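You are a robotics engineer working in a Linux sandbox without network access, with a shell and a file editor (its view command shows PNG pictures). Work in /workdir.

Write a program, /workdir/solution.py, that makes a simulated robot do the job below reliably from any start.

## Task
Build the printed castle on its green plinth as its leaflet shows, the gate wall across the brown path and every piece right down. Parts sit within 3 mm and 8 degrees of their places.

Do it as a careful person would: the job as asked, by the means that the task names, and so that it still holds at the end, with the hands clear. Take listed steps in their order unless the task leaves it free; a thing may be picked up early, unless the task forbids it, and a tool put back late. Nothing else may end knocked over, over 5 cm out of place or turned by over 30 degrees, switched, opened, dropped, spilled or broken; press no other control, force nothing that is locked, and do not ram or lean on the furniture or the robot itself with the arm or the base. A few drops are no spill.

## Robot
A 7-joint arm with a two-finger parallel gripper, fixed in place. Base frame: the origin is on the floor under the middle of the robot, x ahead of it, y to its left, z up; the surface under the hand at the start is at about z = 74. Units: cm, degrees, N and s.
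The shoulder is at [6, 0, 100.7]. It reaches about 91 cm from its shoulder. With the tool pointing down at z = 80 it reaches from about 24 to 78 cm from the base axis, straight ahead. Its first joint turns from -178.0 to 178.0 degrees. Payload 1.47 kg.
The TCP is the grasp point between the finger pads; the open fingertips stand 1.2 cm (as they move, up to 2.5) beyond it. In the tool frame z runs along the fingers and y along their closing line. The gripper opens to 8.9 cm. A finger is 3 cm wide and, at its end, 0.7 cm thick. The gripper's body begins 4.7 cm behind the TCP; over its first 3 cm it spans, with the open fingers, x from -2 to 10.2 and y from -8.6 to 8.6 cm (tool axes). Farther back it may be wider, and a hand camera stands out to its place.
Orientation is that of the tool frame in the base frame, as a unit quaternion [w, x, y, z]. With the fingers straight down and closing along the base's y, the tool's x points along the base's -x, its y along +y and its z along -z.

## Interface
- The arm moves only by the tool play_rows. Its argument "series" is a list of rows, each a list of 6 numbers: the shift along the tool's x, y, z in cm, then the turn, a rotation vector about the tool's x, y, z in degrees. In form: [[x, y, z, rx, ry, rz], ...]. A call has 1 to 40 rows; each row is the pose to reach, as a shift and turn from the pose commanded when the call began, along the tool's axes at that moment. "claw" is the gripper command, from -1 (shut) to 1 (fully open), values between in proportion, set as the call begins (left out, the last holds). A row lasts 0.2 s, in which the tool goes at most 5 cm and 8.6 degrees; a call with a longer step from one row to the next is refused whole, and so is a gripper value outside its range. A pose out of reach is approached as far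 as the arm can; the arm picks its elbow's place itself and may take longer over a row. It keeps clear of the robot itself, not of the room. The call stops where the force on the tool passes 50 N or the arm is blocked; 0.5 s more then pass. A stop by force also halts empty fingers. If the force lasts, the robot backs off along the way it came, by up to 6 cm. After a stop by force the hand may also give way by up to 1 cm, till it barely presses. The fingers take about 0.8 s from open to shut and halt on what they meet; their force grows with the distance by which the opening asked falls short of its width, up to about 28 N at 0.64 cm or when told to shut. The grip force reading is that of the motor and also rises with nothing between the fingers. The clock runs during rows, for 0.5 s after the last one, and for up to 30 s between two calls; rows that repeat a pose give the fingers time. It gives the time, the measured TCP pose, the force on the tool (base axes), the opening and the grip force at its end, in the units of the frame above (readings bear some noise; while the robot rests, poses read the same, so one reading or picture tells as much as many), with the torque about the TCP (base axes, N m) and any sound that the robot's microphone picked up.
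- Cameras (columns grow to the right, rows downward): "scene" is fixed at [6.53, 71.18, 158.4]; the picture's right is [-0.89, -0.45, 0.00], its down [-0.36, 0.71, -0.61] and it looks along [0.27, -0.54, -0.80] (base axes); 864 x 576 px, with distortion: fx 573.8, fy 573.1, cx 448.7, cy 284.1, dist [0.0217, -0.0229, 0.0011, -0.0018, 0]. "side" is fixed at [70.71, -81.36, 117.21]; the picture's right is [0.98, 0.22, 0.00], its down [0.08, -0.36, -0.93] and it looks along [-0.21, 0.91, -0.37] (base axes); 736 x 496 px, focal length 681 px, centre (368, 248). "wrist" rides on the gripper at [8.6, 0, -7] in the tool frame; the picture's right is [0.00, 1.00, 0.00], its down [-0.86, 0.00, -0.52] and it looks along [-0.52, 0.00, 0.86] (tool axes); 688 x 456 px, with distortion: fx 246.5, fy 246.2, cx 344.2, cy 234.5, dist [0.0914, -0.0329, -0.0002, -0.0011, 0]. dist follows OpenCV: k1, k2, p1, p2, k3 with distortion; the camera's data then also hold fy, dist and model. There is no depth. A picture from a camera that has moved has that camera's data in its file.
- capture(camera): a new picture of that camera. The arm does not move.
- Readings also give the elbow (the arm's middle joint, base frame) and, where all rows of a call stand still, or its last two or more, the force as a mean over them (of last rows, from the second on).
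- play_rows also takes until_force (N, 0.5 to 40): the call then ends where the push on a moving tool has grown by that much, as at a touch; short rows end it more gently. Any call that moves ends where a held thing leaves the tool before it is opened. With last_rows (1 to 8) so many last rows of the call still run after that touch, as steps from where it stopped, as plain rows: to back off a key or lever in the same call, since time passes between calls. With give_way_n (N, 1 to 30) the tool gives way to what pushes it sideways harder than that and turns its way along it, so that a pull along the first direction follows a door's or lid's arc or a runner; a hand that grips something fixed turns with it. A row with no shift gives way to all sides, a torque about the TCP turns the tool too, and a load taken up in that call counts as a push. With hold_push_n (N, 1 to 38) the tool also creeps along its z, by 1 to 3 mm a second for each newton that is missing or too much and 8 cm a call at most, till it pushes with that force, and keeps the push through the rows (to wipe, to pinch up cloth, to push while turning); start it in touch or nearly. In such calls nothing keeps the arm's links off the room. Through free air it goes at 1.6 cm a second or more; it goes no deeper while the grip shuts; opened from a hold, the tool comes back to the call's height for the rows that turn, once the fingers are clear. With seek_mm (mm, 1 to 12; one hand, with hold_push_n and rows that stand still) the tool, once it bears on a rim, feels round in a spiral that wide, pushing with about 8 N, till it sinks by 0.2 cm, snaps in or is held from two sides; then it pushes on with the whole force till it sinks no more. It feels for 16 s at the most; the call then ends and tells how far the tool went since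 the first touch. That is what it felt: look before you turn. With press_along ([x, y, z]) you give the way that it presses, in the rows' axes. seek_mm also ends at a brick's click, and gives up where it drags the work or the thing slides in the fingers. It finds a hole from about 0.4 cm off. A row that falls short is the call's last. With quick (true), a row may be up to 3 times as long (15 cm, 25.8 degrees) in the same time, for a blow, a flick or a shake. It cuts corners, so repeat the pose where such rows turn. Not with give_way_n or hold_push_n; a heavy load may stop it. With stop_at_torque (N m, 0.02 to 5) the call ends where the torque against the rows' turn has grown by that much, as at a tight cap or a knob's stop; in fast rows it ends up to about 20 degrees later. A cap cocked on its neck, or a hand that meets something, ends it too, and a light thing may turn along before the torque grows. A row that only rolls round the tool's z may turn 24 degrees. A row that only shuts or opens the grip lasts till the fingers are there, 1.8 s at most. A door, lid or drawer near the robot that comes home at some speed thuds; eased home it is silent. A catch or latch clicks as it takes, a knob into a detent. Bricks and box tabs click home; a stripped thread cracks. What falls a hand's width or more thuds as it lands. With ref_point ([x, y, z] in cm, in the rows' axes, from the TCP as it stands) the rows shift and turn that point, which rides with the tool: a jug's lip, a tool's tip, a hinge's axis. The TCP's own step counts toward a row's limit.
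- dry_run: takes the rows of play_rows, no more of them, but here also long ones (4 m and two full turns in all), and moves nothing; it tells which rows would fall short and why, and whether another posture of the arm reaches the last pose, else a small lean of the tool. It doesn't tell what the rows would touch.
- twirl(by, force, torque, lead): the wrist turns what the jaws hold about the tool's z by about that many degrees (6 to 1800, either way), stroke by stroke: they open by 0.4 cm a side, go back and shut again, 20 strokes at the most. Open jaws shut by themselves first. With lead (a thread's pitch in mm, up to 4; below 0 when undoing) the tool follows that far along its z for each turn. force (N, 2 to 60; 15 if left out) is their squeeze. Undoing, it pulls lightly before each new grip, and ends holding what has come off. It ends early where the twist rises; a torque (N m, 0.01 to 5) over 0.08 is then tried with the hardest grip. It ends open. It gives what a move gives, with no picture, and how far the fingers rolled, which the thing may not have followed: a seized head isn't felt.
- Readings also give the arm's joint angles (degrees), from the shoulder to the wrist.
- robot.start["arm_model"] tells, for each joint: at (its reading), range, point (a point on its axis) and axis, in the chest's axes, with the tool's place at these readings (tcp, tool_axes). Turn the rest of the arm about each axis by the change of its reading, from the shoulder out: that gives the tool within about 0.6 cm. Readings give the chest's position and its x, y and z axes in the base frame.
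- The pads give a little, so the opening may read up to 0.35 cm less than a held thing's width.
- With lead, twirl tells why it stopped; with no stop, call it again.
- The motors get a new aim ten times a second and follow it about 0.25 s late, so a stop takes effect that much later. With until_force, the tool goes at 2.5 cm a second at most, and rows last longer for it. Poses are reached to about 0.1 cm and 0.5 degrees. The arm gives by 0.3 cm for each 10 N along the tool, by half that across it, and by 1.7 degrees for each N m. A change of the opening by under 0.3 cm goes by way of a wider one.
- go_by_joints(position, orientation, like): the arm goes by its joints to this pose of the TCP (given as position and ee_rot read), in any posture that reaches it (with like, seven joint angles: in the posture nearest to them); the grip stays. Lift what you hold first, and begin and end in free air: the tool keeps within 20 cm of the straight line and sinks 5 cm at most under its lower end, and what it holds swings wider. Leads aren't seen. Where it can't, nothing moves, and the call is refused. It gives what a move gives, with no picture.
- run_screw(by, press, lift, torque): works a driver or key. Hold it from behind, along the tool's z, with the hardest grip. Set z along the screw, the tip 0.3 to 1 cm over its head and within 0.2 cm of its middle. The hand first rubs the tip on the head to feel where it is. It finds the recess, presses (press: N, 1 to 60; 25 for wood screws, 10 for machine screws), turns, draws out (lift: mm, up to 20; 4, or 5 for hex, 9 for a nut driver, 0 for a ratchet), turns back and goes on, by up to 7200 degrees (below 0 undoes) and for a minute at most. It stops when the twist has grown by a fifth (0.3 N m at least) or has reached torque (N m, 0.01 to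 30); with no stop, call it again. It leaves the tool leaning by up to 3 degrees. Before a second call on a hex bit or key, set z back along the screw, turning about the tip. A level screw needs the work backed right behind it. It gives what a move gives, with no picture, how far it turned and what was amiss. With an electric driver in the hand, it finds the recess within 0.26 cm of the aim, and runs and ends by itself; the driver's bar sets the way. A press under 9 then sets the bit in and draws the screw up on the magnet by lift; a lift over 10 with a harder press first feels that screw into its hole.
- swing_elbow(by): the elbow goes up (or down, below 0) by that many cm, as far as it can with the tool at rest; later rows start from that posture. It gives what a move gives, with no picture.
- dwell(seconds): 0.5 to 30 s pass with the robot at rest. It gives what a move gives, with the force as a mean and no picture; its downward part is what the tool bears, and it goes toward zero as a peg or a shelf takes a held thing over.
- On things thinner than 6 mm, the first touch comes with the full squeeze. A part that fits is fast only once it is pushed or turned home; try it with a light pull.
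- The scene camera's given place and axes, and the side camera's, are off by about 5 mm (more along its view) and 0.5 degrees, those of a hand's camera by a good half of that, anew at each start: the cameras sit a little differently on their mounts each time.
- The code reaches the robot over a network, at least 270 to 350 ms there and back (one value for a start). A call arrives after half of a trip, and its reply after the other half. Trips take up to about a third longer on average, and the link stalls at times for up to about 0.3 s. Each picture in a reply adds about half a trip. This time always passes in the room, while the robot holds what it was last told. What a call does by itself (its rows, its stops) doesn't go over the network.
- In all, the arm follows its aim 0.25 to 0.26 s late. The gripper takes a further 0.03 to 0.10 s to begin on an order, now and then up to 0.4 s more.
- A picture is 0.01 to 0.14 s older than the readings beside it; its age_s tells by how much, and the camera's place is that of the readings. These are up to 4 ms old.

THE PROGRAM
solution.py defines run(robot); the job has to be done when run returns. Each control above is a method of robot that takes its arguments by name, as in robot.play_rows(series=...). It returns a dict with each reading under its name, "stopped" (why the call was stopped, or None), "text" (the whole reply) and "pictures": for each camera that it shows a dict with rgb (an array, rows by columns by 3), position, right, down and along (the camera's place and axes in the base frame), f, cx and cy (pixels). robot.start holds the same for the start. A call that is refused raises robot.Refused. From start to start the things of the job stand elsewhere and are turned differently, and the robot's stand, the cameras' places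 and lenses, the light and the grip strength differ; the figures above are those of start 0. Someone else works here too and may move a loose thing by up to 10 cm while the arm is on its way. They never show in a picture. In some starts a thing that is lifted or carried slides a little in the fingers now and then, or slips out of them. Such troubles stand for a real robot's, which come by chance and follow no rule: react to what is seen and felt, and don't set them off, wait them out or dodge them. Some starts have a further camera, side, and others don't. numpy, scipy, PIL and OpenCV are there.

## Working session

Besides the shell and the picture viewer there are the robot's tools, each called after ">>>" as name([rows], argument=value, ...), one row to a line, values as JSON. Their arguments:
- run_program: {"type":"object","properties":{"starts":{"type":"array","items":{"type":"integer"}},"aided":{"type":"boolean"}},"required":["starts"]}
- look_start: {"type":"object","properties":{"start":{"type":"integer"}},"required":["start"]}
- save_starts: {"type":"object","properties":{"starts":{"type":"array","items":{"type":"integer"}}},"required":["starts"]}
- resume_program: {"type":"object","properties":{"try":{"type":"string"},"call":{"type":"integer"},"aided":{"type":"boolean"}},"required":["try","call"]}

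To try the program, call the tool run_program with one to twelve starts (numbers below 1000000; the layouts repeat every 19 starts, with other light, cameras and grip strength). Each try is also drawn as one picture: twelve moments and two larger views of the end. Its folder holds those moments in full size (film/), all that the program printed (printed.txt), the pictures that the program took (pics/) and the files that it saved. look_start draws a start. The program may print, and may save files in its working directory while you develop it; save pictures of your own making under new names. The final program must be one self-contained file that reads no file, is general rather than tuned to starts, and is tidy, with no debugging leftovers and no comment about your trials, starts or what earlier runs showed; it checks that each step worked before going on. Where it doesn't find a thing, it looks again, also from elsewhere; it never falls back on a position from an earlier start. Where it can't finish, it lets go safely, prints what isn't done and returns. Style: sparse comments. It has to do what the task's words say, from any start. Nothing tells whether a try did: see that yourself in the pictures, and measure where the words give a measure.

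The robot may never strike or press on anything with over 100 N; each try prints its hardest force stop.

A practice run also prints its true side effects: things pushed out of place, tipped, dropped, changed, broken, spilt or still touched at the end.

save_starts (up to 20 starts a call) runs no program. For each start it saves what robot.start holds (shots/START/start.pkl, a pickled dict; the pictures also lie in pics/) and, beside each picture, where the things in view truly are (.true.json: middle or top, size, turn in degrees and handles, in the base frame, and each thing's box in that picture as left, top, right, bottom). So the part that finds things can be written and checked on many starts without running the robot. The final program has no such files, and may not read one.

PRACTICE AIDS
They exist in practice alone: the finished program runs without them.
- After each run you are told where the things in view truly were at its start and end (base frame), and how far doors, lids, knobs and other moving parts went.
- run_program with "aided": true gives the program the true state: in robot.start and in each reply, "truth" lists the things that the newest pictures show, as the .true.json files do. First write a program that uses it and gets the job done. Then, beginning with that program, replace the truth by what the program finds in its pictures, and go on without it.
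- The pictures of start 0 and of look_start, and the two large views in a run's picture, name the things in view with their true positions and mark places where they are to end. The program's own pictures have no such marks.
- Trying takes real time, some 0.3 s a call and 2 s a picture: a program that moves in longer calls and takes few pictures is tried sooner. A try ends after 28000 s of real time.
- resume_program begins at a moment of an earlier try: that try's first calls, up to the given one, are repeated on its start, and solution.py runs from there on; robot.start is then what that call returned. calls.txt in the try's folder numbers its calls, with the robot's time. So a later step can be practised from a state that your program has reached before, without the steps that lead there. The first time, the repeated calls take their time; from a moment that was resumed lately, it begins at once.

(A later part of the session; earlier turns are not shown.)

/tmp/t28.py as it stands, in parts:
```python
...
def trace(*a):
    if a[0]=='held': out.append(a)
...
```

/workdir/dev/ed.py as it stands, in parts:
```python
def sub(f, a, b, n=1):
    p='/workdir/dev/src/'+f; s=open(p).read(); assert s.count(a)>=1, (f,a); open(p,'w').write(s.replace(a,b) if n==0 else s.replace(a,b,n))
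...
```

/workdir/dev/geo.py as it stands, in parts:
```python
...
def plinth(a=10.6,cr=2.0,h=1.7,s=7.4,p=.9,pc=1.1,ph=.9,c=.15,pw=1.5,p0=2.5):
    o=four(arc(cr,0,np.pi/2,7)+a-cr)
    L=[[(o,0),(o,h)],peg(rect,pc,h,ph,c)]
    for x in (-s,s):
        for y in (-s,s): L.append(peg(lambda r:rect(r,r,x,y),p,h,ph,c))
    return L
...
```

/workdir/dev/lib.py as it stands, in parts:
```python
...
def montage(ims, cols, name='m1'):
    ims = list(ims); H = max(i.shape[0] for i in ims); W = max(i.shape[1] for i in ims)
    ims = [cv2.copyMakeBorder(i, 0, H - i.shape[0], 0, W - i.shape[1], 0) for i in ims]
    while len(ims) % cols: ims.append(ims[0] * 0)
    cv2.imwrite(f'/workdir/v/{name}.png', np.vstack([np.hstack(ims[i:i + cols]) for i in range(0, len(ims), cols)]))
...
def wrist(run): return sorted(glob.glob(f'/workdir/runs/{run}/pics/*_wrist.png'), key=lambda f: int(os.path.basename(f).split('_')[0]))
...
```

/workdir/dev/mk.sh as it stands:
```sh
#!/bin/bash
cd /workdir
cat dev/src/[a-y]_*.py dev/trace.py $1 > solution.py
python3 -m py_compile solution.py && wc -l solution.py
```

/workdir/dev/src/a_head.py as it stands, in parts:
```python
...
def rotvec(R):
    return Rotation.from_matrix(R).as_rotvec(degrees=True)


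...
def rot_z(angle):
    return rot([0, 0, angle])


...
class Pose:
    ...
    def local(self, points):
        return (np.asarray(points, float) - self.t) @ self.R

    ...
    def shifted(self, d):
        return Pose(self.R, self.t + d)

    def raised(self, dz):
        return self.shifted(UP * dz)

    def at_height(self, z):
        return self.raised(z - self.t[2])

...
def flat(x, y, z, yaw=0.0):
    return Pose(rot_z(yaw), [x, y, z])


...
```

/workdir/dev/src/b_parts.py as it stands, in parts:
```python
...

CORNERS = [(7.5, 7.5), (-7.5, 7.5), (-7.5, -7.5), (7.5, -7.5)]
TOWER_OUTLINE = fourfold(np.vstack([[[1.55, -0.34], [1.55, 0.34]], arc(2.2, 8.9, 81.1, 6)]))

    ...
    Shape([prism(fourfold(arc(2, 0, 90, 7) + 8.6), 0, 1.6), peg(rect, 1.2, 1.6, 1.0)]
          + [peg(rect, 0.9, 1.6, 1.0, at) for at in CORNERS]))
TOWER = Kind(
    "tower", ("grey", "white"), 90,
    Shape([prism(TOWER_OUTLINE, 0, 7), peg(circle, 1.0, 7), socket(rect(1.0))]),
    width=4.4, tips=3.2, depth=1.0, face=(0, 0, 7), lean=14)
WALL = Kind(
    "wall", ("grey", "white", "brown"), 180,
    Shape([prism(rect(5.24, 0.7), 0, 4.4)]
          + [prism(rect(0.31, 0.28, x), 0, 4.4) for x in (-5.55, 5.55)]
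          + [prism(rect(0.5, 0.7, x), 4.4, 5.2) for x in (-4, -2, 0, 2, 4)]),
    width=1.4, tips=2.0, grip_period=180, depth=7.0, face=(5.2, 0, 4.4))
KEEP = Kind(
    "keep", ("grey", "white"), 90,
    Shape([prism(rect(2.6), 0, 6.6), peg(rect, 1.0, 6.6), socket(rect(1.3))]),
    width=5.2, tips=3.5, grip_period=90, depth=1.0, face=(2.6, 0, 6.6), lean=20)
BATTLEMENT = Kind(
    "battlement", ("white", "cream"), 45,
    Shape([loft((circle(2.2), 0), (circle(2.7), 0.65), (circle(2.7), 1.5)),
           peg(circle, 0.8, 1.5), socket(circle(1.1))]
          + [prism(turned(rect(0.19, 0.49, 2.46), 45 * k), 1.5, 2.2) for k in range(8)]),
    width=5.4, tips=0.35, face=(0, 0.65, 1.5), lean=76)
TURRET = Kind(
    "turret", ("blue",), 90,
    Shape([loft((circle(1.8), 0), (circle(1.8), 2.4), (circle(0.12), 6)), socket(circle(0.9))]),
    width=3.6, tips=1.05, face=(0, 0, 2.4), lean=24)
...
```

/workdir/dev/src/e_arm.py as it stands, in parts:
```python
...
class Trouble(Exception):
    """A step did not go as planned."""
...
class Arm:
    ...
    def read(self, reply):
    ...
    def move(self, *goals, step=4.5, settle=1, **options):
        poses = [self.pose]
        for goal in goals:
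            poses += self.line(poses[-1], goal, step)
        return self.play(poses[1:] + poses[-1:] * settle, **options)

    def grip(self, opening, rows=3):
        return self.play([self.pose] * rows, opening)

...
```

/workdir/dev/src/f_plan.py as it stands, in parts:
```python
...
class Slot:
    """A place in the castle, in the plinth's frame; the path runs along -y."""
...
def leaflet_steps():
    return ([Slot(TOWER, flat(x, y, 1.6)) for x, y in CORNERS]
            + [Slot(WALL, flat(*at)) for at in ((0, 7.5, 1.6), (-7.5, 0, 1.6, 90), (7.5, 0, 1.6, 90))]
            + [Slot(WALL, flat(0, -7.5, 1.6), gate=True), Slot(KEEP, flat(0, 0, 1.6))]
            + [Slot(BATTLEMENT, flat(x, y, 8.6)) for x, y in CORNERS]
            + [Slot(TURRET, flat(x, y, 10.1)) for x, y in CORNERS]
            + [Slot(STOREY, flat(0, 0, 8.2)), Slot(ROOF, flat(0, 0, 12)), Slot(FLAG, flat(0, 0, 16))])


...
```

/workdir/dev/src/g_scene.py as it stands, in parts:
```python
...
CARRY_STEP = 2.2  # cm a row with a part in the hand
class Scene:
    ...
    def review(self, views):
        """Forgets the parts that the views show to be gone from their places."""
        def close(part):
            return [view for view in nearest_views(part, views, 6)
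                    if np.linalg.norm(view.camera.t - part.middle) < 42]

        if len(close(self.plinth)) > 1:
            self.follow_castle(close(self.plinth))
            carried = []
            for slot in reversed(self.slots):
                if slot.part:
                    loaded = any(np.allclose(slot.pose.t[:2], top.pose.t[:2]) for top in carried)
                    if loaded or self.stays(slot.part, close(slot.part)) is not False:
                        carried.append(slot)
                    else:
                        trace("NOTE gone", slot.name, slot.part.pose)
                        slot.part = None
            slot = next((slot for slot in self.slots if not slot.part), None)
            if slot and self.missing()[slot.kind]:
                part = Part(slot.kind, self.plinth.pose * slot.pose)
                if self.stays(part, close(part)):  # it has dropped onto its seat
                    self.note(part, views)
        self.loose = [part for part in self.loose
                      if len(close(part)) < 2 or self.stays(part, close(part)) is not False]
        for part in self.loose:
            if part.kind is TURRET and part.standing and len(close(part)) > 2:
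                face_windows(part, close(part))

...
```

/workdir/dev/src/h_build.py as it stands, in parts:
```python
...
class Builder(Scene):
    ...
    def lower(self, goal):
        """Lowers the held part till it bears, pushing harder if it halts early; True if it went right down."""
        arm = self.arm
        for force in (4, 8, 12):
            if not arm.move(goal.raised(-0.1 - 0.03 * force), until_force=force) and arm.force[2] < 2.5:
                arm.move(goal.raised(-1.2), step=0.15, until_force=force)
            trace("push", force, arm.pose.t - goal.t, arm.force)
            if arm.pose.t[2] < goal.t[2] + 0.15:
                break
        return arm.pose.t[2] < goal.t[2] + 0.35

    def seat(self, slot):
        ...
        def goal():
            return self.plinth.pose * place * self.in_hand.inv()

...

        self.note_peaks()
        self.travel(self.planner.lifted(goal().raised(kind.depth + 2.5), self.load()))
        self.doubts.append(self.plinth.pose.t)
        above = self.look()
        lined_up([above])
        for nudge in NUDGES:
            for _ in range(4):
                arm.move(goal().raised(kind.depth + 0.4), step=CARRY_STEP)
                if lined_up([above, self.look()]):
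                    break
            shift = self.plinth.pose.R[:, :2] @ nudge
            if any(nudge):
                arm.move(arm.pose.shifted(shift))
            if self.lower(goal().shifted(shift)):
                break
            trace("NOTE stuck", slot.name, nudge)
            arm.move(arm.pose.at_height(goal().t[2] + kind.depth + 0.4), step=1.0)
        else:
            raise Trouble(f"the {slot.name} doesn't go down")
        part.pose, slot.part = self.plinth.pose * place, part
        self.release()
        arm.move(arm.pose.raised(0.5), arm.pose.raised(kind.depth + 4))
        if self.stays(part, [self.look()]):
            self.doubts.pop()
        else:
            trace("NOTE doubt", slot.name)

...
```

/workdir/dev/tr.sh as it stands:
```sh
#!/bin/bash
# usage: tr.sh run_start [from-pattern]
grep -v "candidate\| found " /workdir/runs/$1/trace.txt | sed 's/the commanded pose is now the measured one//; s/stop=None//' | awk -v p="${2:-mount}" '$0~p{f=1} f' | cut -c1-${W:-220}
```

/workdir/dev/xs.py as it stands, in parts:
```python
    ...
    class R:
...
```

```bash
cd /workdir; cat runs/027_start204/log.txt | tr -s ' '
```

```text
0 [0.02 0.05] [ 0. 0.06 -0.01] F[-0. -1. -0.]S edges 0.68
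1 [ 0.02 -0.08] [ 0.04 -0.07 0.02] F[-0. 1. -1.]S edges 0.70
2 [0.05 0.03] [ 0.01 -0.01 0. ] F[-1. -1. 0.]S edges 0.70
3 [-0.03 0.03] [-0.01 0.05 0.01] F[ 1. 0. -0.]S edges 0.71
4 [0.02 0.02] [ 0.02 -0.06 0. ] F[-0. 1. 3.] edges 0.70
5 [0. 0.03] [-0.01 -0.05 0. ] F[0. 0. 1.]S edges 0.70
6 [-0.04 -0.01] [ 0.04 -0.1 -0. ] F[ 0. -0. -1.]S edges 0.70
7 [-0.03 0.04] [-0.01 0.06 -0.02] F[-0. -0. -0.]S edges 0.70
8 [ 0. -0.02] [-0.02 -0.09 -0.02] F[1. 0. 0.]S edges 0.71
9 [-0.05 -0.02] [-0.01 -0.11 0. ] F[-0. 0. 1.]S edges 0.71
10 [ 0. -0.02] [ 0.04 -0.1 -0.01] F[-1. 0. -0.]S edges 0.70
11 [0.08 0.06] [ 0.02 0.03 -0.02] F[-0. 1. 3.] edges 0.72
12 [-0.16 -0.11] [-0.03 -0.06 0.01] F[ 1. 0. -0.]S edges 0.71
13 [-0.01 -0.03] [-0.02 -0.04 -0.02] F[ 0. -0. -0.]S edges 0.71
14 [0.01 0.01] [ 0.02 -0.03 -0.01] F[1. 1. 2.] edges 0.72
15 [ 0.13 -0.07] [ 0.08 -0.12 -0.02] F[ 1. 0. -0.]S edges 0.70
16 [-0.02 0.12] [-0.03 0.04 0.01] F[-1. -0. 1.]S edges 0.73
17 [0.04 0.04] [-0.01 -0.02 -0.01] F[-0. -0. 0.]S edges 0.72
18 [-0.03 -0.1 ] [-0.01 -0.1 -0.01] F[0. 0. 1.]S edges 0.70
19 [0.01 0.01] [ 0.03 -0.05 -0.03] F[-0. 0. 0.]S edges 0.71
20 [-0.07 -0.04] [ 0. -0.07 -0.02] F[-0. -1. -0.]S edges 0.71
21 [-0. -0.06] [ 0. -0.07 -0.01] F[-0. 0. -0.]S edges 0.72
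22 [-0.01 0.01] [ 0.02 -0.03 -0.01] F[-1. 1. 2.] edges 0.71
23 [ 0. -0.03] [-0.04 -0.07 -0.03] F[ 0. 0. -0.]S edges 0.71
24 [0.04 0.05] [ 0.01 -0. -0.01] F[ 0. -0. -0.]S edges 0.72
25 [ 0.02 -0.05] [-0. -0.08 -0.02] F[ 0. -0. 0.]S edges 0.72
26 [ 0.04 -0.03] [ 0.05 -0.04 0. ] F[ 0. -0. -1.]S edges 0.71
27 [ 0.05 -0.06] [ 0.1 -0.09 -0.01] F[1. 1. 0.]S edges 0.71
28 [ 0.05 -0. ] [ 0.04 -0.04 -0.03] F[ 0. 0. -0.]S edges 0.69
29 [-0.07 -0.02] [ 0.03 -0.07 -0.01] F[-0. 1. -0.]S edges 0.69
30 [0. 0.02] [ 0.01 -0.04 -0.02] F[-0. -0. 2.] edges 0.71
31 [-0.06 -0.07] [-0.01 -0.05 -0.03] F[ 0. 1. -0.]S edges 0.70
32 [ 0.01 -0.03] [ 0.05 -0.09 -0.03] F[1. 0. 0.]S edges 0.71
33 [0.01 0.05] [-0.03 -0.02 -0.02] F[ 0. -0. 1.]S edges 0.71
34 [-0.1 0.02] [-0.04 0.03 -0.06] F[ 1. -0. 0.]S edges 0.71
35 [ 0.07 -0.02] [ 0.1 -0.08 -0.03] F[-1. 0. 2.] edges 0.71
36 [-0.05 0.05] [-0.02 -0.06 -0.04] F[1. 1. 0.]S edges 0.70
37 [0.02 0.05] [ 0.04 0.07 -0.03] F[ 1. -0. -0.]S edges 0.72
38 [-0.02 -0.09] [ 0.02 -0.09 -0.01] F[ 1. -1. -0.]S edges 0.71
39 [-0.01 -0.03] [-0.02 -0.1 -0.05] F[1. 1. 3.] edges 0.72
40 [0.05 0.01] [ 0.02 0.03 -0.01] F[-1. -0. 1.]S edges 0.71
41 [-0.1 -0.07] [-0.01 -0.07 -0.03] F[ 0. -0. 1.]S edges 0.71
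42 [0.05 0.04] [ 0.04 -0.01 -0.05] F[0. 1. 2.] edges 0.69
43 [-0.04 -0. ] [ 0.02 -0.06 -0.04] F[-0. -1. 2.] edges 0.70
44 [0.03 0.03] [ 0.01 -0.02 -0.04] F[ 1. -0. 0.]S edges 0.71
45 [0.05 0.02] [ 0.05 -0.05 -0.05] F[-0. 1. 2.] edges 0.69
46 [-0.01 -0.02] [ 0.08 0.03 -0.03] F[-0. -1. 0.]S edges 0.72
47 [ 0.06 -0.14] [ 0.1 -0.09 -0.06] F[-0. 0. 1.]S edges 0.70
48 [-0.01 0. ] [-0. -0.06 -0.06] F[0. 1. 2.] edges 0.70
49 [-0.09 0.02] [-0.02 -0.05 -0.05] F[ 1. -1. 0.]S edges 0.71
50 [-0.04 0.05] [ 0. 0.08 -0.03] F[0. 1. 1.]S edges 0.69
51 [-0.01 0.04] [ 0.04 -0.02 -0.04] F[0. 0. 2.] edges 0.70
52 [0.07 0.02] [ 0.09 -0.02 -0.04] F[ 0. -1. 0.]S edges 0.71
53 [-0.05 -0.09] [-0.03 -0.08 -0.03] F[ 1. -0. 1.]S edges 0.69
54 [ 0.11 -0.01] [ 0.08 -0.12 -0.05] F[1. 0. 3.] edges 0.71
55 [-0.04 0.01] [-0.02 -0.05 -0.05] F[ 1. -0. 2.] edges 0.71
56 [-0.01 0.05] [ 0. 0.15 -0.04] F[ 0. -0. -0.]S edges 0.40
```

```bash
cd /workdir; cp -r dev/src dev/src_v14; cat dev/ed.py; python3 - <<'E'
exec(open('dev/ed.py').read())
sub('f_plan', '''    return ([Slot(TOWER, flat(x, y, 1.6)) for x, y in CORNERS]
            + [Slot(WALL, flat(*at)) for at in ((0, 7.5, 1.6), (-7.5, 0, 1.6, 90), (7.5, 0, 1.6, 90))]
            + [Slot(WALL, flat(0, -7.5, 1.6), gate=True), Slot(KEEP, flat(0, 0, 1.6))]
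            + [Slot(BATTLEMENT, flat(x, y, 8.6)) for x, y in CORNERS]
            + [Slot(TURRET, flat(x, y, 10.1)) for x, y in CORNERS]
''', '''    ring = PEG_AT + PEG_PLAY  # towers pushed outwards on their pegs leave the walls most room
    return ([Slot(TOWER, flat(*ring * corner, 1.6)) for corner in CORNERS]
            + [Slot(WALL, flat(*at)) for at in ((0, ring, 1.6), (-ring, 0, 1.6, 90), (ring, 0, 1.6, 90))]
            + [Slot(WALL, flat(0, -ring, 1.6), gate=True), Slot(KEEP, flat(0, 0, 1.6))]
            + [Slot(BATTLEMENT, flat(*(ring - 0.03) * corner, 8.6)) for corner in CORNERS]
            + [Slot(TURRET, flat(*(ring - 0.06) * corner, 10.1)) for corner in CORNERS]
''')
sub('b_parts', '''CORNERS = [(7.5, 7.5), (-7.5, 7.5), (-7.5, -7.5), (7.5, -7.5)]
''', '''CORNERS = np.array([(1, 1), (-1, 1), (-1, -1), (1, -1)])
PEG_AT, PEG_PLAY = 7.5, 0.1
''')
sub('b_parts', 'for at in CORNERS]))', 'for at in PEG_AT * CORNERS]))')
sub('g_scene', 'np.allclose(slot.pose.t[:2], top.pose.t[:2])', 'np.allclose(slot.pose.t[:2], top.pose.t[:2], atol=0.5)')
E
grep -n "CORNERS" dev/src/*.py; grep -n "def fits" -A12 dev/src/*.py
```

```text
def sub(f, a, b, n=1):
    p='/workdir/dev/src/'+f; s=open(p).read(); assert s.count(a)>=1, (f,a); open(p,'w').write(s.replace(a,b) if n==0 else s.replace(a,b,n))
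def between(f, a, b, new):
    p='/workdir/dev/src/'+f; s=open(p).read(); i=s.index(a); j=s.index(b,i) if b else len(s); open(p,'w').write(s[:i]+new+s[j:])
dev/src/b_parts.py:112:CORNERS = [(7.5, 7.5), (-7.5, 7.5), (-7.5, -7.5), (7.5, -7.5)]
dev/src/b_parts.py:118:          + [peg(rect, 0.9, 1.6, 1.0, at) for at in CORNERS]))
dev/src/f_plan.py:21:    return ([Slot(TOWER, flat(x, y, 1.6)) for x, y in CORNERS]
dev/src/f_plan.py:24:            + [Slot(BATTLEMENT, flat(x, y, 8.6)) for x, y in CORNERS]
dev/src/f_plan.py:25:            + [Slot(TURRET, flat(x, y, 10.1)) for x, y in CORNERS]
dev/src/d_search.py:93:def fits(part, pose):
dev/src/d_search.py-94-    """Whether a part is at a pose, but for small errors and turns that don't show."""
dev/src/d_search.py-95-    error = pose.inv() * part.pose
dev/src/d_search.py-96-    return (np.linalg.norm(error.t) < 0.3 and error.tilt < 4
dev/src/d_search.py-97-            and abs(wrap(error.yaw, part.kind.period)) < 7)
dev/src/d_search.py-98-
dev/src/d_search.py-99-
dev/src/d_search.py-100-def nearest_views(part, views, count):
dev/src/d_search.py-101-    showing = [view for view in views if view.sees(part.middle)]
dev/src/d_search.py-102-    return sorted(showing, key=lambda view: np.linalg.norm(view.camera.t - part.middle))[:count]
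dev/src/d_search.py-103-
dev/src/d_search.py-104-
dev/src/d_search.py-105-def best_fit(part, starts, *args, **options):Traceback (most recent call last):
  File "<stdin>", line 2, in <module>
  File "<string>", line 2, in sub
FileNotFoundError: [Errno 2] No such file or directory: '/workdir/dev/src/f_plan'
```

```bash
cd /workdir; python3 - <<'E'
exec(open('dev/ed.py').read())
sub('f_plan.py', '''    return ([Slot(TOWER, flat(x, y, 1.6)) for x, y in CORNERS]
            + [Slot(WALL, flat(*at)) for at in ((0, 7.5, 1.6), (-7.5, 0, 1.6, 90), (7.5, 0, 1.6, 90))]
            + [Slot(WALL, flat(0, -7.5, 1.6), gate=True), Slot(KEEP, flat(0, 0, 1.6))]
            + [Slot(BATTLEMENT, flat(x, y, 8.6)) for x, y in CORNERS]
            + [Slot(TURRET, flat(x, y, 10.1)) for x, y in CORNERS]
''', '''    ring = PEG_AT + PEG_PLAY  # towers pushed outwards on their pegs leave the walls most room
    return ([Slot(TOWER, flat(x, y, 1.6)) for x, y in ring * CORNERS]
            + [Slot(WALL, flat(*at)) for at in ((0, ring, 1.6), (-ring, 0, 1.6, 90), (ring, 0, 1.6, 90))]
            + [Slot(WALL, flat(0, -ring, 1.6), gate=True), Slot(KEEP, flat(0, 0, 1.6))]
            + [Slot(BATTLEMENT, flat(x, y, 8.6)) for x, y in (ring - 0.03) * CORNERS]
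            + [Slot(TURRET, flat(x, y, 10.1)) for x, y in (ring - 0.06) * CORNERS]
''')
sub('b_parts.py', '''CORNERS = [(7.5, 7.5), (-7.5, 7.5), (-7.5, -7.5), (7.5, -7.5)]
''', '''CORNERS = np.array([(1, 1), (-1, 1), (-1, -1), (1, -1)])
PEG_AT, PEG_PLAY = 7.5, 0.1
''')
sub('b_parts.py', 'for at in CORNERS]))', 'for at in PEG_AT * CORNERS]))')
sub('g_scene.py', 'np.allclose(slot.pose.t[:2], top.pose.t[:2])', 'np.allclose(slot.pose.t[:2], top.pose.t[:2], atol=0.5)')
sub('e_arm.py', '''    def grip(self, opening''', '''    def glide(self, goal, step=2.2, **options):
        """A straight move that keeps close to its line, but yields to what pushes it sideways."""
        return self.move(goal, step=step, settle=0, give_way_n=1, **options)

    def grip(self, opening''')
sub('h_build.py', '''            if not arm.move(goal.raised(-0.1 - 0.03 * force), until_force=force) and arm.force[2] < 2.5:
                arm.move(goal.raised(-1.2), step=0.15, until_force=force)
''', '''            if not arm.glide(goal.raised(-0.1 - 0.03 * force), until_force=force) and arm.force[2] < 2.5:
                arm.glide(goal.raised(-1.2), step=0.15, until_force=force)
''')
sub('h_build.py', '''                arm.move(goal().raised(kind.depth + 0.4), step=CARRY_STEP)
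''', '''                arm.glide(goal().raised(kind.depth + 0.4))
''')
sub('h_build.py', '''                arm.move(arm.pose.shifted(shift))
''', '''                arm.glide(arm.pose.shifted(shift))
''')
sub('h_build.py', '''            arm.move(arm.pose.at_height(goal().t[2] + kind.depth + 0.4), step=1.0)
        else:
            raise Trouble(f"the {slot.name} doesn't go down")
''', '''            arm.glide(arm.pose.at_height(goal().t[2] + kind.depth + 0.4), step=0.6)
        else:
            raise Trouble(f"the {slot.name} doesn't go down")
        if kind is TOWER:
            outwards = self.plinth.pose.R[:, :2] @ np.sign(place.t[:2])
            arm.glide(arm.pose.shifted(0.18 * outwards), step=0.07, until_force=2)
        trace("seated", slot.name, self.plinth.pose.local((arm.pose * self.in_hand).t) - place.t, arm.force @ self.plinth.pose.R)
''')
E
dev/mk.sh
```

```text
2124 solution.py
```

>>> run_program(starts=[223,209])

```text
start 223: the program ran to its end; ended at 820 s after 438 calls; force stops 0; side effects: none; picture: runs/028_start223/film.png
truly, at the start (base frame, cm): castle plinth middle [42.8, 28.5, 75.3], turned 135.0 degrees; round tower middle [23.8, 33.3, 77.9], turned 24.0 degrees; tower battlement middle [14.7, 46.3, 75.2], turned -144.0 degrees; pointed turret middle [26.7, 46.4, 77.0], turned 33.0 degrees; round tower middle [35.1, 43.4, 77.9], turned 7.0 degrees; tower battlement middle [13.8, 64.2, 75.2], turned -75.0 degrees; pointed turret middle [25.7, 68.2, 77.0], turned 86.0 degrees; round tower middle [45.9, 47.7, 77.9], turned 166.0 degrees; tower battlement middle [32.0, 54.8, 75.2], turned -61.0 degrees; pointed turret middle [20.8, 56.1, 77.0], turned -91.0 degrees; round tower middle [44.9, 56.7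, 77.9], turned -42.0 degrees; tower battlement middle [37.6, 62.2, 75.2], turned 43.0 degrees; pointed turret middle [63.1, 38.3, 77.0], turned -119.0 degrees; plain wall middle [55.7, 8.8, 76.6], turned -34.0 degrees; plain wall middle [59.2, 17.9, 76.6], turned -171.0 degrees; plain wall middle [75.8, 19.8, 76.6], turned 32.0 degrees
truly, at the end (base frame, cm): castle plinth middle [42.8, 28.5, 75.3], turned 135.0 degrees; round tower middle [53.4, 28.6, 79.5], turned 45.0 degrees; tower battlement middle [42.9, 17.9, 83.8], turned -180.0 degrees; pointed turret middle [43.0, 17.9, 87.1], turned -51.0 degrees; round tower middle [32.2, 28.4, 79.5], turned 45.0 degrees; tower battlement middle [42.7, 39.1, 83.8], turned -134.0 degrees; pointed turret middle [42.7, 39.1, 87.1], turned 44.0 degrees; round tower middle [42.9, 17.9, 79.5], turned -135.0 degrees; tower battlement middle [32.3, 28.5, 83.8], turned -89.0 degrees; pointed turret middle [53.5, 28.6, 87.1], turned -136.0 degrees; round tower middle [42.7, 39.1, 79.5], turned -45.0 degrees; tower battlement middle [53.5, 28.6, 83.8], turned 1.0 degrees; pointed turret middle [32.3, 28.5, 87.1], turned -44.0 degrees; plain wall middle [48.2, 23.2, 78.2], turned 45.0 degrees; plain wall middle [37.6, 23.1, 78.2], turned 136.0 degrees; plain wall middle [37.5, 33.8, 78.2], turned 46.0 degrees
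The castle stands.

start 209: the program ran to its end; ended at 853 s after 447 calls; force stops 0; side effects: none; picture: runs/028_start209/film.png
truly, at the start (base frame, cm): castle plinth middle [52.7, 18.7, 75.3], turned -45.0 degrees; round tower middle [57.8, 33.9, 77.9], turned -142.0 degrees; tower battlement middle [31.3, 44.1, 75.2], turned -144.0 degrees; pointed turret middle [33.2, 22.5, 77.0], turned 98.0 degrees; round tower middle [36.4, 10.1, 77.9], turned -122.0 degrees; tower battlement middle [27.2, 30.8, 75.2], turned 112.0 degrees; pointed turret middle [15.8, 31.5, 77.0], turned 42.0 degrees; round tower middle [39.7, 48.3, 77.9], turned -69.0 degrees; tower battlement middle [36.0, 34.4, 75.2], turned 120.0 degrees; pointed turret middle [19.4, 47.3, 77.0], turned -81.0 degrees; round tower middle [48.6, 41.0, 77.9], turned -91.0 degrees; tower battlement middle [32.8, 56.2, 75.2], turned -174.0 degrees; pointed turret middle [8.7, 37.2, 77.0], turned -121.0 degrees; plain wall middle [64.4, -8.7, 76.6], turned 127.0 degrees; plain wall middle [68.6, -2.7, 76.6], turned 124.0 degrees; plain wall middle [74.9, 12.0, 76.6], turned 79.0 degrees
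truly, at the end (base frame, cm): castle plinth middle [52.7, 18.7, 75.3], turned -45.0 degrees; round tower middle [63.3, 18.7, 79.5], turned -135.0 degrees; tower battlement middle [42.1, 18.8, 83.8], turned 180.0 degrees; pointed turret middle [63.3, 18.8, 87.1], turned -47.0 degrees; round tower middle [52.7, 29.4, 79.5], turned -135.0 degrees; tower battlement middle [52.7, 29.4, 83.8], turned 91.0 degrees; pointed turret middle [52.8, 29.4, 87.1], turned -46.0 degrees; round tower middle [52.7, 8.1, 79.5], turned -45.0 degrees; tower battlement middle [63.3, 18.7, 83.8], turned 90.0 degrees; pointed turret middle [42.1, 18.9, 87.1], turned -138.0 degrees; round tower middle [42.1, 18.8, 79.5], turned -45.0 degrees; tower battlement middle [52.8, 8.1, 83.8], turned 135.0 degrees; pointed turret middle [52.8, 8.2, 87.1], turned 136.0 degrees; plain wall middle [58.1, 13.4, 78.2], turned -135.0 degrees; plain wall middle [47.4, 24.2, 78.2], turned -135.0 degrees; plain wall middle [58.0, 24.1, 78.2], turned -45.0 degrees
Setback: the tower wasn't where it had been.
The castle stands.
```

```bash
cd /workdir; for s in 223 209; do echo == $s; grep -E " (seated|push|NOTE|TROUBLE) " runs/028_start$s/trace.txt | cut -c6-120 | head -40; done
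```

```text
== 223
push 4 [-0.01, 0.02, 0.11] [-0.3, -0.7, -0.3]
seated tower [0.0, -0.02, 0.11] [-0.92, -0.63, -0.5]
push 4 [-0.05, 0.06, 0.11] [-0.4, 0.6, 0.3]
seated tower [0.1, -0.03, 0.11] [-0.22, -0.78, 0.5]
push 4 [-0.09, 0.01, 0.11] [-0.5, -0.2, -1.7]
seated tower [0.06, 0.03, 0.11] [1.63, 0.63, 0.2]
push 4 [-0.01, 0.08, 0.83] [-0.2, -0.7, -0.1]
push 8 [-0.01, 0.02, 0.1] [0.5, -0.3, 1.4]
seated tower [0.02, -0.02, 0.1] [-0.13, 0.99, 0.2]
push 4 [-0.01, 0.04, 0.05] [-0.1, 0.7, -0.2]
seated wall [0.05, -0.03, 0.05] [0.56, -0.43, -0.2]
push 4 [-0.03, 0.01, 0.13] [-0.6, 0.0, 0.6]
seated wall [0.03, 0.0, 0.13] [0.43, 0.42, 0.6]
push 4 [-0.05, 0.03, 0.11] [0.8, 0.5, 0.4]
seated wall [0.06, 0.01, 0.11] [-0.22, -0.92, 0.4]
push 4 [-0.08, 0.07, 0.08] [-0.4, -0.7, -0.3]
seated gate wall [0.11, -0.01, 0.08] [-0.21, 0.78, -0.3]
push 4 [-0.04, 0.04, 0.11] [0.0, -0.2, -1.3]
seated keep [0.04, 0.01, 0.11] [-0.14, 0.14, -1.3]
push 4 [-0.0, 0.01, 0.06] [-0.5, -0.3, 0.1]
seated battlement [0.02, -0.01, 0.06] [0.15, 0.56, 0.1]
push 4 [-0.01, 0.03, 0.12] [0.4, -1.1, 0.5]
seated battlement [0.02, -0.02, 0.12] [-1.06, 0.5, 0.5]
push 4 [-0.05, 0.06, 0.07] [0.0, -1.1, 0.6]
seated battlement [0.09, -0.01, 0.07] [-0.77, 0.78, 0.6]
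push 4 [-0.05, -0.01, 0.09] [0.6, 0.2, 1.1]
seated battlement [0.03, 0.02, 0.09] [-0.29, -0.56, 1.1]
push 4 [-0.0, 0.03, 0.11] [-0.6, -0.3, 1.5]
seated turret [0.05, -0.04, 0.11] [0.22, 0.63, 1.5]
push 4 [-0.06, -0.01, 0.1] [-0.4, 0.2, 1.2]
seated turret [0.04, 0.03, 0.1] [0.43, 0.14, 1.2]
push 4 [-0.01, -0.03, 0.08] [0.2, -1.1, 0.7]
seated turret [-0.04, 0.03, 0.08] [-0.91, 0.65, 0.7]
push 4 [-0.08, 0.03, 0.1] [-0.9, -0.3, 0.6]
seated turret [0.09, 0.03, 0.1] [0.43, 0.85, 0.6]
push 4 [-0.04, 0.03, 0.1] [0.8, -0.4, 0.2]
seated storey [0.04, -0.01, 0.09] [-0.85, -0.28, 0.2]
push 4 [-0.01, 0.06, 0.22] [-0.1, 0.7, 1.0]
push 8 [-0.01, 0.06, 0.22] [-0.6, 0.0, -1.0]
push 12 [0.04, 0.09, 0.2] [-0.6, 0.4, 1.2]
== 209
push 4 [-0.1, -0.03, 0.07] [-0.1, -1.2, 0.5]
seated tower [-0.06, -0.09, 0.07] [-0.14, -0.85, -0.4]
TROUBLE the tower wasn't where it had been
push 4 [-0.03, -0.04, 0.12] [0.1, -0.5, 0.1]
seated tower [0.03, -0.04, 0.12] [0.07, -1.49, 0.5]
push 4 [0.05, -0.07, 0.11] [-0.6, -0.4, -0.5]
seated tower [-0.02, -0.07, 0.09] [0.57, 0.14, 0.8]
push 4 [-0.04, 0.05, 0.08] [0.9, 0.2, 0.7]
seated tower [-0.06, 0.01, 0.08] [-0.64, 0.78, 0.6]
push 4 [-0.06, 0.02, 0.11] [-0.2, -0.3, 0.7]
seated wall [-0.05, -0.01, 0.11] [0.07, -0.35, 0.7]
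push 4 [-0.03, 0.05, 0.07] [-0.6, -0.1, -0.1]
seated wall [-0.06, 0.02, 0.07] [-0.35, -0.5, -0.1]
push 4 [-0.02, -0.02, 0.08] [-0.4, 0.2, 0.7]
seated wall [-0.01, -0.0, 0.08] [-0.42, -0.14, 0.7]
push 4 [0.03, 0.04, 0.08] [-0.7, 0.4, -0.3]
seated gate wall [0.0, 0.04, 0.08] [-0.78, -0.21, -0.3]
push 4 [-0.07, 0.02, 0.11] [-0.2, 0.1, -1.9]
seated keep [-0.03, -0.05, 0.11] [-0.21, -0.07, -1.9]
push 4 [-0.03, -0.01, 0.08] [-0.8, 0.2, 0.1]
seated battlement [-0.03, -0.04, 0.08] [-0.71, -0.42, 0.1]
push 4 [-0.05, 0.03, 0.08] [-0.3, -0.2, 0.0]
seated battlement [-0.06, -0.01, 0.08] [-0.07, -0.35, 0.0]
push 4 [-0.05, 0.0, 0.09] [-0.2, 0.2, -0.1]
seated battlement [-0.04, -0.03, 0.09] [-0.28, -0.0, -0.1]
push 4 [-0.04, -0.0, 0.11] [-0.6, 0.1, 1.0]
seated battlement [-0.02, -0.03, 0.11] [-0.49, -0.35, 1.0]
push 4 [-0.1, 0.03, 0.1] [0.6, 0.5, 1.2]
seated turret [-0.11, -0.04, 0.1] [0.07, 0.78, 1.2]
push 4 [-0.04, 0.03, 0.06] [0.7, 0.5, 0.7]
seated turret [-0.05, -0.01, 0.06] [0.14, 0.85, 0.7]
push 4 [-0.1, 0.07, 0.1] [-0.3, 0.0, 1.2]
seated turret [-0.13, -0.02, 0.1] [-0.21, -0.21, 1.2]
push 4 [-0.04, 0.04, 0.08] [-0.4, -0.6, -0.3]
seated turret [-0.06, -0.02, 0.08] [0.14, -0.71, -0.3]
push 4 [-0.01, 0.01, 0.06] [-0.3, -1.1, 0.5]
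seated storey [-0.03, 0.03, 0.06] [0.57, -0.99, 0.5]
NOTE move roof <84.79 -3.09 74.00 yaw 43.3 tilt 0.0> 0 1.20 [43.32 30.00] [20.00 30.00] <38.90 37.80 74.00 yaw 20.0
push 4 [-0.01, 0.01, 0.08] [-0.1, -0.6, 0.0]
seated roof [-0.02, -0.01, 0.07] [0.36, -0.49, 0.0]
```

```bash
cd /workdir; grep -n "give_way" runs/028_start223/calls.txt | head -8 | cut -c1-220; sed -n 78,92p runs/028_start223/calls.txt | cut -c1-200;  W=200 dev/tr.sh 028_start223 "STEP tower" | head -30
```

```text
78 141.8 s play_rows
79 143.4 s play_rows
80 144.8 s play_rows
81 145.1 s capture
82 146.8 s play_rows
83 149.5 s play_rows
84 150.8 s play_rows
85 151.1 s capture
86 155.2 s play_rows
87 155.5 s capture
88 157.6 s play_rows
89 158.0 s capture
90 164.7 s play_rows
91 165.0 s capture
92 167.5 s play_rows
 134 STEP tower 2.39 <35.22 43.32 74.00 yaw 7.5 tilt 0.0> [0.00 0.00] 6.60
 136 play 3 [42.88, 29.05, 87.98] [-0.02, 0.08, 0.0] {} t=119.5 F=[-0.1, -0.2, 0.0] op=8.86 g=0 q=[35, 6, 3, 125, 0, 49, 91]  
 137 play 11 [35.22, 43.32, 86.64] [-0.12, 0.1, -0.04] {'claw': 0.4881623449830894} t=122.5 F=[-0.4, 0.5, 0.4] op=6.61 g=0 q=[46, 17, 11, 113, -4, 50, 52]  ['mean force: [-0.18, 0.08, 0.11]']
 139 look <35.19 43.42 86.55 yaw 7.4 tilt 179.8>
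 139 confirm tower 0.79 [-0.01, 0.07, 0.0] 0.25
 142 play 3 [35.21, 43.39, 79.54] [-0.03, 0.07, 0.11] {'until_force': 5} t=126.9 F=[-0.3, -1.3, 0.0] op=6.61 g=0 q=[47, 24, 10, 116, -7, 40, 53]  
 143 look <35.23 43.45 79.65 yaw 7.9 tilt 179.8>
 143 confirm tower 0.54 [-0.13, -0.0, 0.0] -0.44
 143 miss [0.16, -0.03, -0.11]
 145 play 3 [35.23, 43.45, 79.65] [-0.01, 0.04, 0.05] {'claw': -1.0} t=129.3 F=[0.0, 0.0, -0.3] op=4.39 g=28 q=[46, 24, 10, 116, -6, 41, 52]  ['mean force: [-0.25, -0.07, -0.15]']
 146 look <35.32 43.47 79.70 yaw 7.9 tilt 179.7>
 146 gripped 0.71 [0.06, 0.02, -0.04] [0.03, -0.2, -0.22]
 150 play 21 [32.13, 28.49, 89.62] [-0.26, -0.22, -0.16] {} t=134.9 F=[0.3, -0.3, -1.8] op=4.39 g=28 q=[39, -11, 9, 142, 2, 49, 0]  ['mean force: [-0.23, -0.5, -1.08]']
 152 look <31.95 28.26 89.44 yaw 45.6 tilt 179.9>
 152 held tower [0.75 0.72 0.56] [0.0, 0.0, 0.01] [-0.0, 0.0, 0.04] 
 152 castle <42.86 28.43 74.00 yaw 135.4 tilt 0.0> 0.79 0.89 407
 152 error [-0.3, 0.0, 8.25] [-0.03, -0.24, 0.08]
 154 play 4 [32.18, 28.48, 82.6] [-0.03, 0.02, -0.02] {'give_way_n': 1} t=137.6 F=[-0.1, -0.2, -0.3] op=4.39 g=28 q=[38, -2, 10, 145, 0, 37, 2]  
 156 look <32.18 28.47 82.57 yaw 45.7 tilt 179.8>
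 156 held tower [0.72 0.69 0.56] [0.0, 0.0, 0.01] [0.0, 0.0, 0.02] 
 156 castle <42.87 28.43 74.00 yaw 135.3 tilt 0.0> 0.78 0.89 729
 156 error [-0.02, -0.01, 1.39] [-0.03, 0.0, 0.25]
 158 play 1 [32.2, 28.49, 80.96] [-0.01, 0.02, 0.33] {'give_way_n': 1, 'until_force': 4} t=140.3 F=[-0.3, -0.7, -0.3] op=4.39 g=28 q=[38, 0, 10, 145, 0, 34, 2] stop=stopped in row 1: the force on the 
 158 push 4 [-0.01, 0.02, 0.11] [-0.3, -0.7, -0.3]
 159 play 4 [31.94, 28.51, 81.29] [0.24, 0.0, -0.0] {'give_way_n': 1, 'until_force': 2} t=141.8 F=[1.1, -0.2, -0.5] op=4.39 g=28 q=[38, 0, 10, 145, 0, 34, 2] stop=stopped in row 3: the force on the to
 159 seated tower [0.0, -0.02, 0.11] [-0.92, -0.63, -0.5]
 160 play 3 [32.18, 28.51, 81.29] [0.0, 0.0, 0.0] {'claw': 0.2604284103720407} t=143.4 F=[0.0, -0.2, 0.1] op=5.57 g=0 q=[38, 0, 10, 145, 0, 34, 2]  ['mean force: [0.06, -0.04, -0.01]']
 161 play 3 [32.18, 28.51, 86.29] [-0.1, 0.04, 0.09] {} t=144.8 F=[0.6, -0.7, 0.0] op=5.57 g=0 q=[38, -7, 10, 143, 2, 44, 1]  
 162 look <32.15 28.53 86.36 yaw 45.3 tilt 179.8>
 162 stays tower 0.80 324 [0.1, 0.04, 0.14] [-0.03, -0.06, -0.18]
```

```bash
cd /workdir; cat > dev/x3.py <<'E'

def run(robot):
    class R:
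        start = {**robot.start, "arm_model": None}
    arm = Arm.__new__(Arm); arm.robot = robot; arm.holding = 0; arm.read(robot.start)
    out = open("log.txt", "w")
    P = rot_z(135.3)
    home = arm.pose.raised(0.15)
    arm.glide(home)
    for axis in (0, 1):
        for d in (0, 0.1, 0.2, 0.3, 0.1, 0, -0.1, -0.2, -0.3, -0.4, -0.5, -0.3, -0.1):
            arm.move(home.shifted(P[:, axis] * d + P[:, 1 - axis] * -0.07), settle=4, give_way_n=20)
            F = [l for l in arm.reply["text"].split("\n") if "mean force" in l]
            F = np.array(eval(F[0].split(":")[1])) if F else arm.force
            print(axis, d, ((arm.pose.t - home.t) @ P).round(2), (F @ P).round(1), rotvec(arm.pose.R @ home.R.T).round(1), file=out)
    print(list(arm.reply), file=out)
E
dev/mk.sh dev/x3.py
```

```text
2140 solution.py
```

>>> resume_program(try="028_start223", call=78)

```text
start 223: the program ran to its end; ended at 191 s after 27 calls; force stops 0; side effects: castle tower is still touched; picture: runs/029_start223/film.png
truly, at the start (base frame, cm): castle plinth middle [42.8, 28.5, 75.3], turned 135.0 degrees; round tower middle [23.8, 33.3, 77.9], turned 24.0 degrees; tower battlement middle [14.7, 46.3, 75.2], turned -144.0 degrees; pointed turret middle [26.7, 46.4, 77.0], turned 33.0 degrees; round tower middle [35.1, 43.4, 77.9], turned 7.0 degrees; tower battlement middle [13.8, 64.2, 75.2], turned -75.0 degrees; pointed turret middle [25.7, 68.2, 77.0], turned 86.0 degrees; round tower middle [45.9, 47.7, 77.9], turned 166.0 degrees; tower battlement middle [32.0, 54.8, 75.2], turned -61.0 degrees; pointed turret middle [20.8, 56.1, 77.0], turned -91.0 degrees; round tower middle [44.9, 56.7, 77.9], turned -42.0 degrees; tower battlement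 middle [37.6, 62.2, 75.2], turned 43.0 degrees; pointed turret middle [63.1, 38.3, 77.0], turned -119.0 degrees; plain wall middle [55.7, 8.8, 76.6], turned -34.0 degrees; plain wall middle [59.2, 17.9, 76.6], turned -171.0 degrees; plain wall middle [75.8, 19.8, 76.6], turned 32.0 degrees
truly, at the end (base frame, cm): castle plinth middle [42.9, 28.5, 75.3], turned 135.0 degrees; round tower middle [23.8, 33.3, 77.9], turned 24.0 degrees; tower battlement middle [14.7, 46.3, 75.2], turned -144.0 degrees; pointed turret middle [26.7, 46.4, 77.0], turned 33.0 degrees; round tower middle [32.3, 28.5, 79.7], turned 45.0 degrees; tower battlement middle [13.8, 64.2, 75.2], turned -75.0 degrees; pointed turret middle [25.7, 68.2, 77.0], turned 86.0 degrees; round tower middle [45.9, 47.7, 77.9], turned 166.0 degrees; tower battlement middle [32.0, 54.8, 75.2], turned -61.0 degrees; pointed turret middle [20.8, 56.1, 77.0], turned -91.0 degrees; round tower middle [44.9, 56.7, 77.9], turned -42.0 degrees; tower battlement middle [37.6, 62.2, 75.2], turned 43.0 degrees; pointed turret middle [63.1, 38.3, 77.0], turned -119.0 degrees; plain wall middle [55.7, 8.8, 76.6], turned -34.0 degrees; plain wall middle [59.2, 17.9, 76.6], turned -171.0 degrees; plain wall middle [75.8, 19.8, 76.6], turned 32.0 degrees
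```

```bash
cd /workdir; cat runs/029_start223/log.txt | tr -s ' '
```

```text
0 0 [ 0.01 0.01 -0. ] [ 0.1 -0.4 -1.2] [ 0.1 0.1 -0. ]
0 0.1 [ 0.09 -0.04 -0.02] [-1.1 1.7 -0.5] [-0.4 -0.3 -0. ]
0 0.2 [ 0.14 -0.13 0.06] [-3.2 1.1 -0.9] [0. 0. 0.]
0 0.3 [ 0.15 -0.11 0.02] [-4.4 1.2 0.6] [-0.1 -0.2 -0.1]
0 0.1 [ 0.18 -0.13 0.04] [-4. 0.5 -0.4] [ 0.1 -0.2 -0.1]
0 0 [ 0.16 -0.05 -0.08] [-1.6 -1. -0.8] [ 0.3 -0.1 0. ]
0 -0.1 [ 0.01 -0.07 -0. ] [ 2.2 -1.7 -1.6] [ 0.1 0.6 -0. ]
0 -0.2 [-0.15 -0.01 -0.06] [ 4.1 -0.2 -0.5] [-0. 0.4 0.4]
0 -0.3 [-0.24 0. -0.01] [ 4.9 0.8 -0.2] [-0. 0.4 0.1]
0 -0.4 [-0.37 0.02 -0.04] [ 4.5 1.6 -0.3] [ 0. -0. -0.1]
0 -0.5 [-0.53 -0.03 -0.01] [ 4.5 2.2 -0.7] [-0.1 0.1 -0.1]
0 -0.3 [-0.5 -0.03 -0.06] [ 1.5 3.1 -0.9] [-0.2 -0.4 -0.1]
0 -0.1 [-0.33 -0.17 -0.01] [-3.2 2. -0.4] [-0.1 -0.4 -0.1]
1 0 [-0.14 -0.18 0.13] [-3.6 -0.4 -0.7] [ 0.1 -0.2 0.3]
1 0.1 [-0.05 -0.08 0.14] [-4.5 -2.9 0.6] [ 0.3 -0.4 -0.1]
1 0.2 [-0.05 0.13 0.05] [-3.4 -3.5 0.3] [ 0.2 0.2 -0.1]
1 0.3 [0.01 0.32 0.02] [-2.5 -3.5 1.2] [-0.1 0.2 0.1]
1 0.1 [0.02 0.31 0.02] [-1.1 0.3 4.1] [-0.2 0.2 -0. ]
1 0 [-0.01 0.06 -0.1 ] [0.7 0.7 2.6] [-0.3 0.5 -0. ]
1 -0.1 [-0.08 -0.03 -0.17] [ 1.2 2.4 -0.8] [0.1 0.2 0.1]
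1 -0.2 [-0.06 -0.09 -0.1 ] [ 0.1 3.4 -1.7] [ 0.1 -0.1 0. ]
1 -0.3 [-0.04 -0.28 0.08] [ 1.2 3.3 -1.9] [-0.4 -0. -0.1]
1 -0.4 [-0.06 -0.44 0.06] [ 1. 3.3 -1. ] [ 0.4 -0.3 -0.1]
1 -0.5 [-0.07 -0.54 -0.01] [1.4 3.9 0.4] [ 0.1 0. -0.1]
1 -0.3 [-0.07 -0.52 0.1 ] [ 2.3 -0.7 -1. ] [ 0.3 -0.4 0.4]
1 -0.1 [-0.11 -0.15 0.02] [ 1.6 -2.8 -1.1] [ 0.2 -0.1 -0.3]
['stopped', 'text', 'time', 'position', 'ee_rot', 'contact_force', 'mean force', 'torque', 'opening', 'gripper_force', 'joint angles', 'elbow', "joints allow a turn about the tool's z of", 'chest position', 'chest axes', 'pictures']
```

```bash
cd /workdir; ls runs/027_start204/film runs/027_start204/pics | tail -32 | tr '\n' ' '; python3 - <<'E'
exec(open('/workdir/dev/lib.py').read())
ims=[]
for r in ('018_start204','022_start204','027_start204','015_start204','016_start190','019_start204'):
    f=wrist(r); print(r,len(f))
    ims.append(cv2.imread(f[-1]))
montage(ims,2)
E
```

```text
452_wrist.json 452_wrist.png 456_wrist.json 456_wrist.png 461_wrist.json 461_wrist.png 465_wrist.json 465_wrist.png 469_wrist.json 469_wrist.png 473_wrist.json 473_wrist.png 477_wrist.json 477_wrist.png 482_wrist.json 482_wrist.png 486_wrist.json 486_wrist.png 490_wrist.json 490_wrist.png 494_wrist.json 494_wrist.png 498_wrist.json 498_wrist.png 503_wrist.json 503_wrist.png 507_wrist.json 507_wrist.png 511_wrist.json 511_wrist.png 515_wrist.json 515_wrist.png 018_start204 35
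022_start204 8
027_start204 58
015_start204 3
016_start190 2
019_start204 3
```

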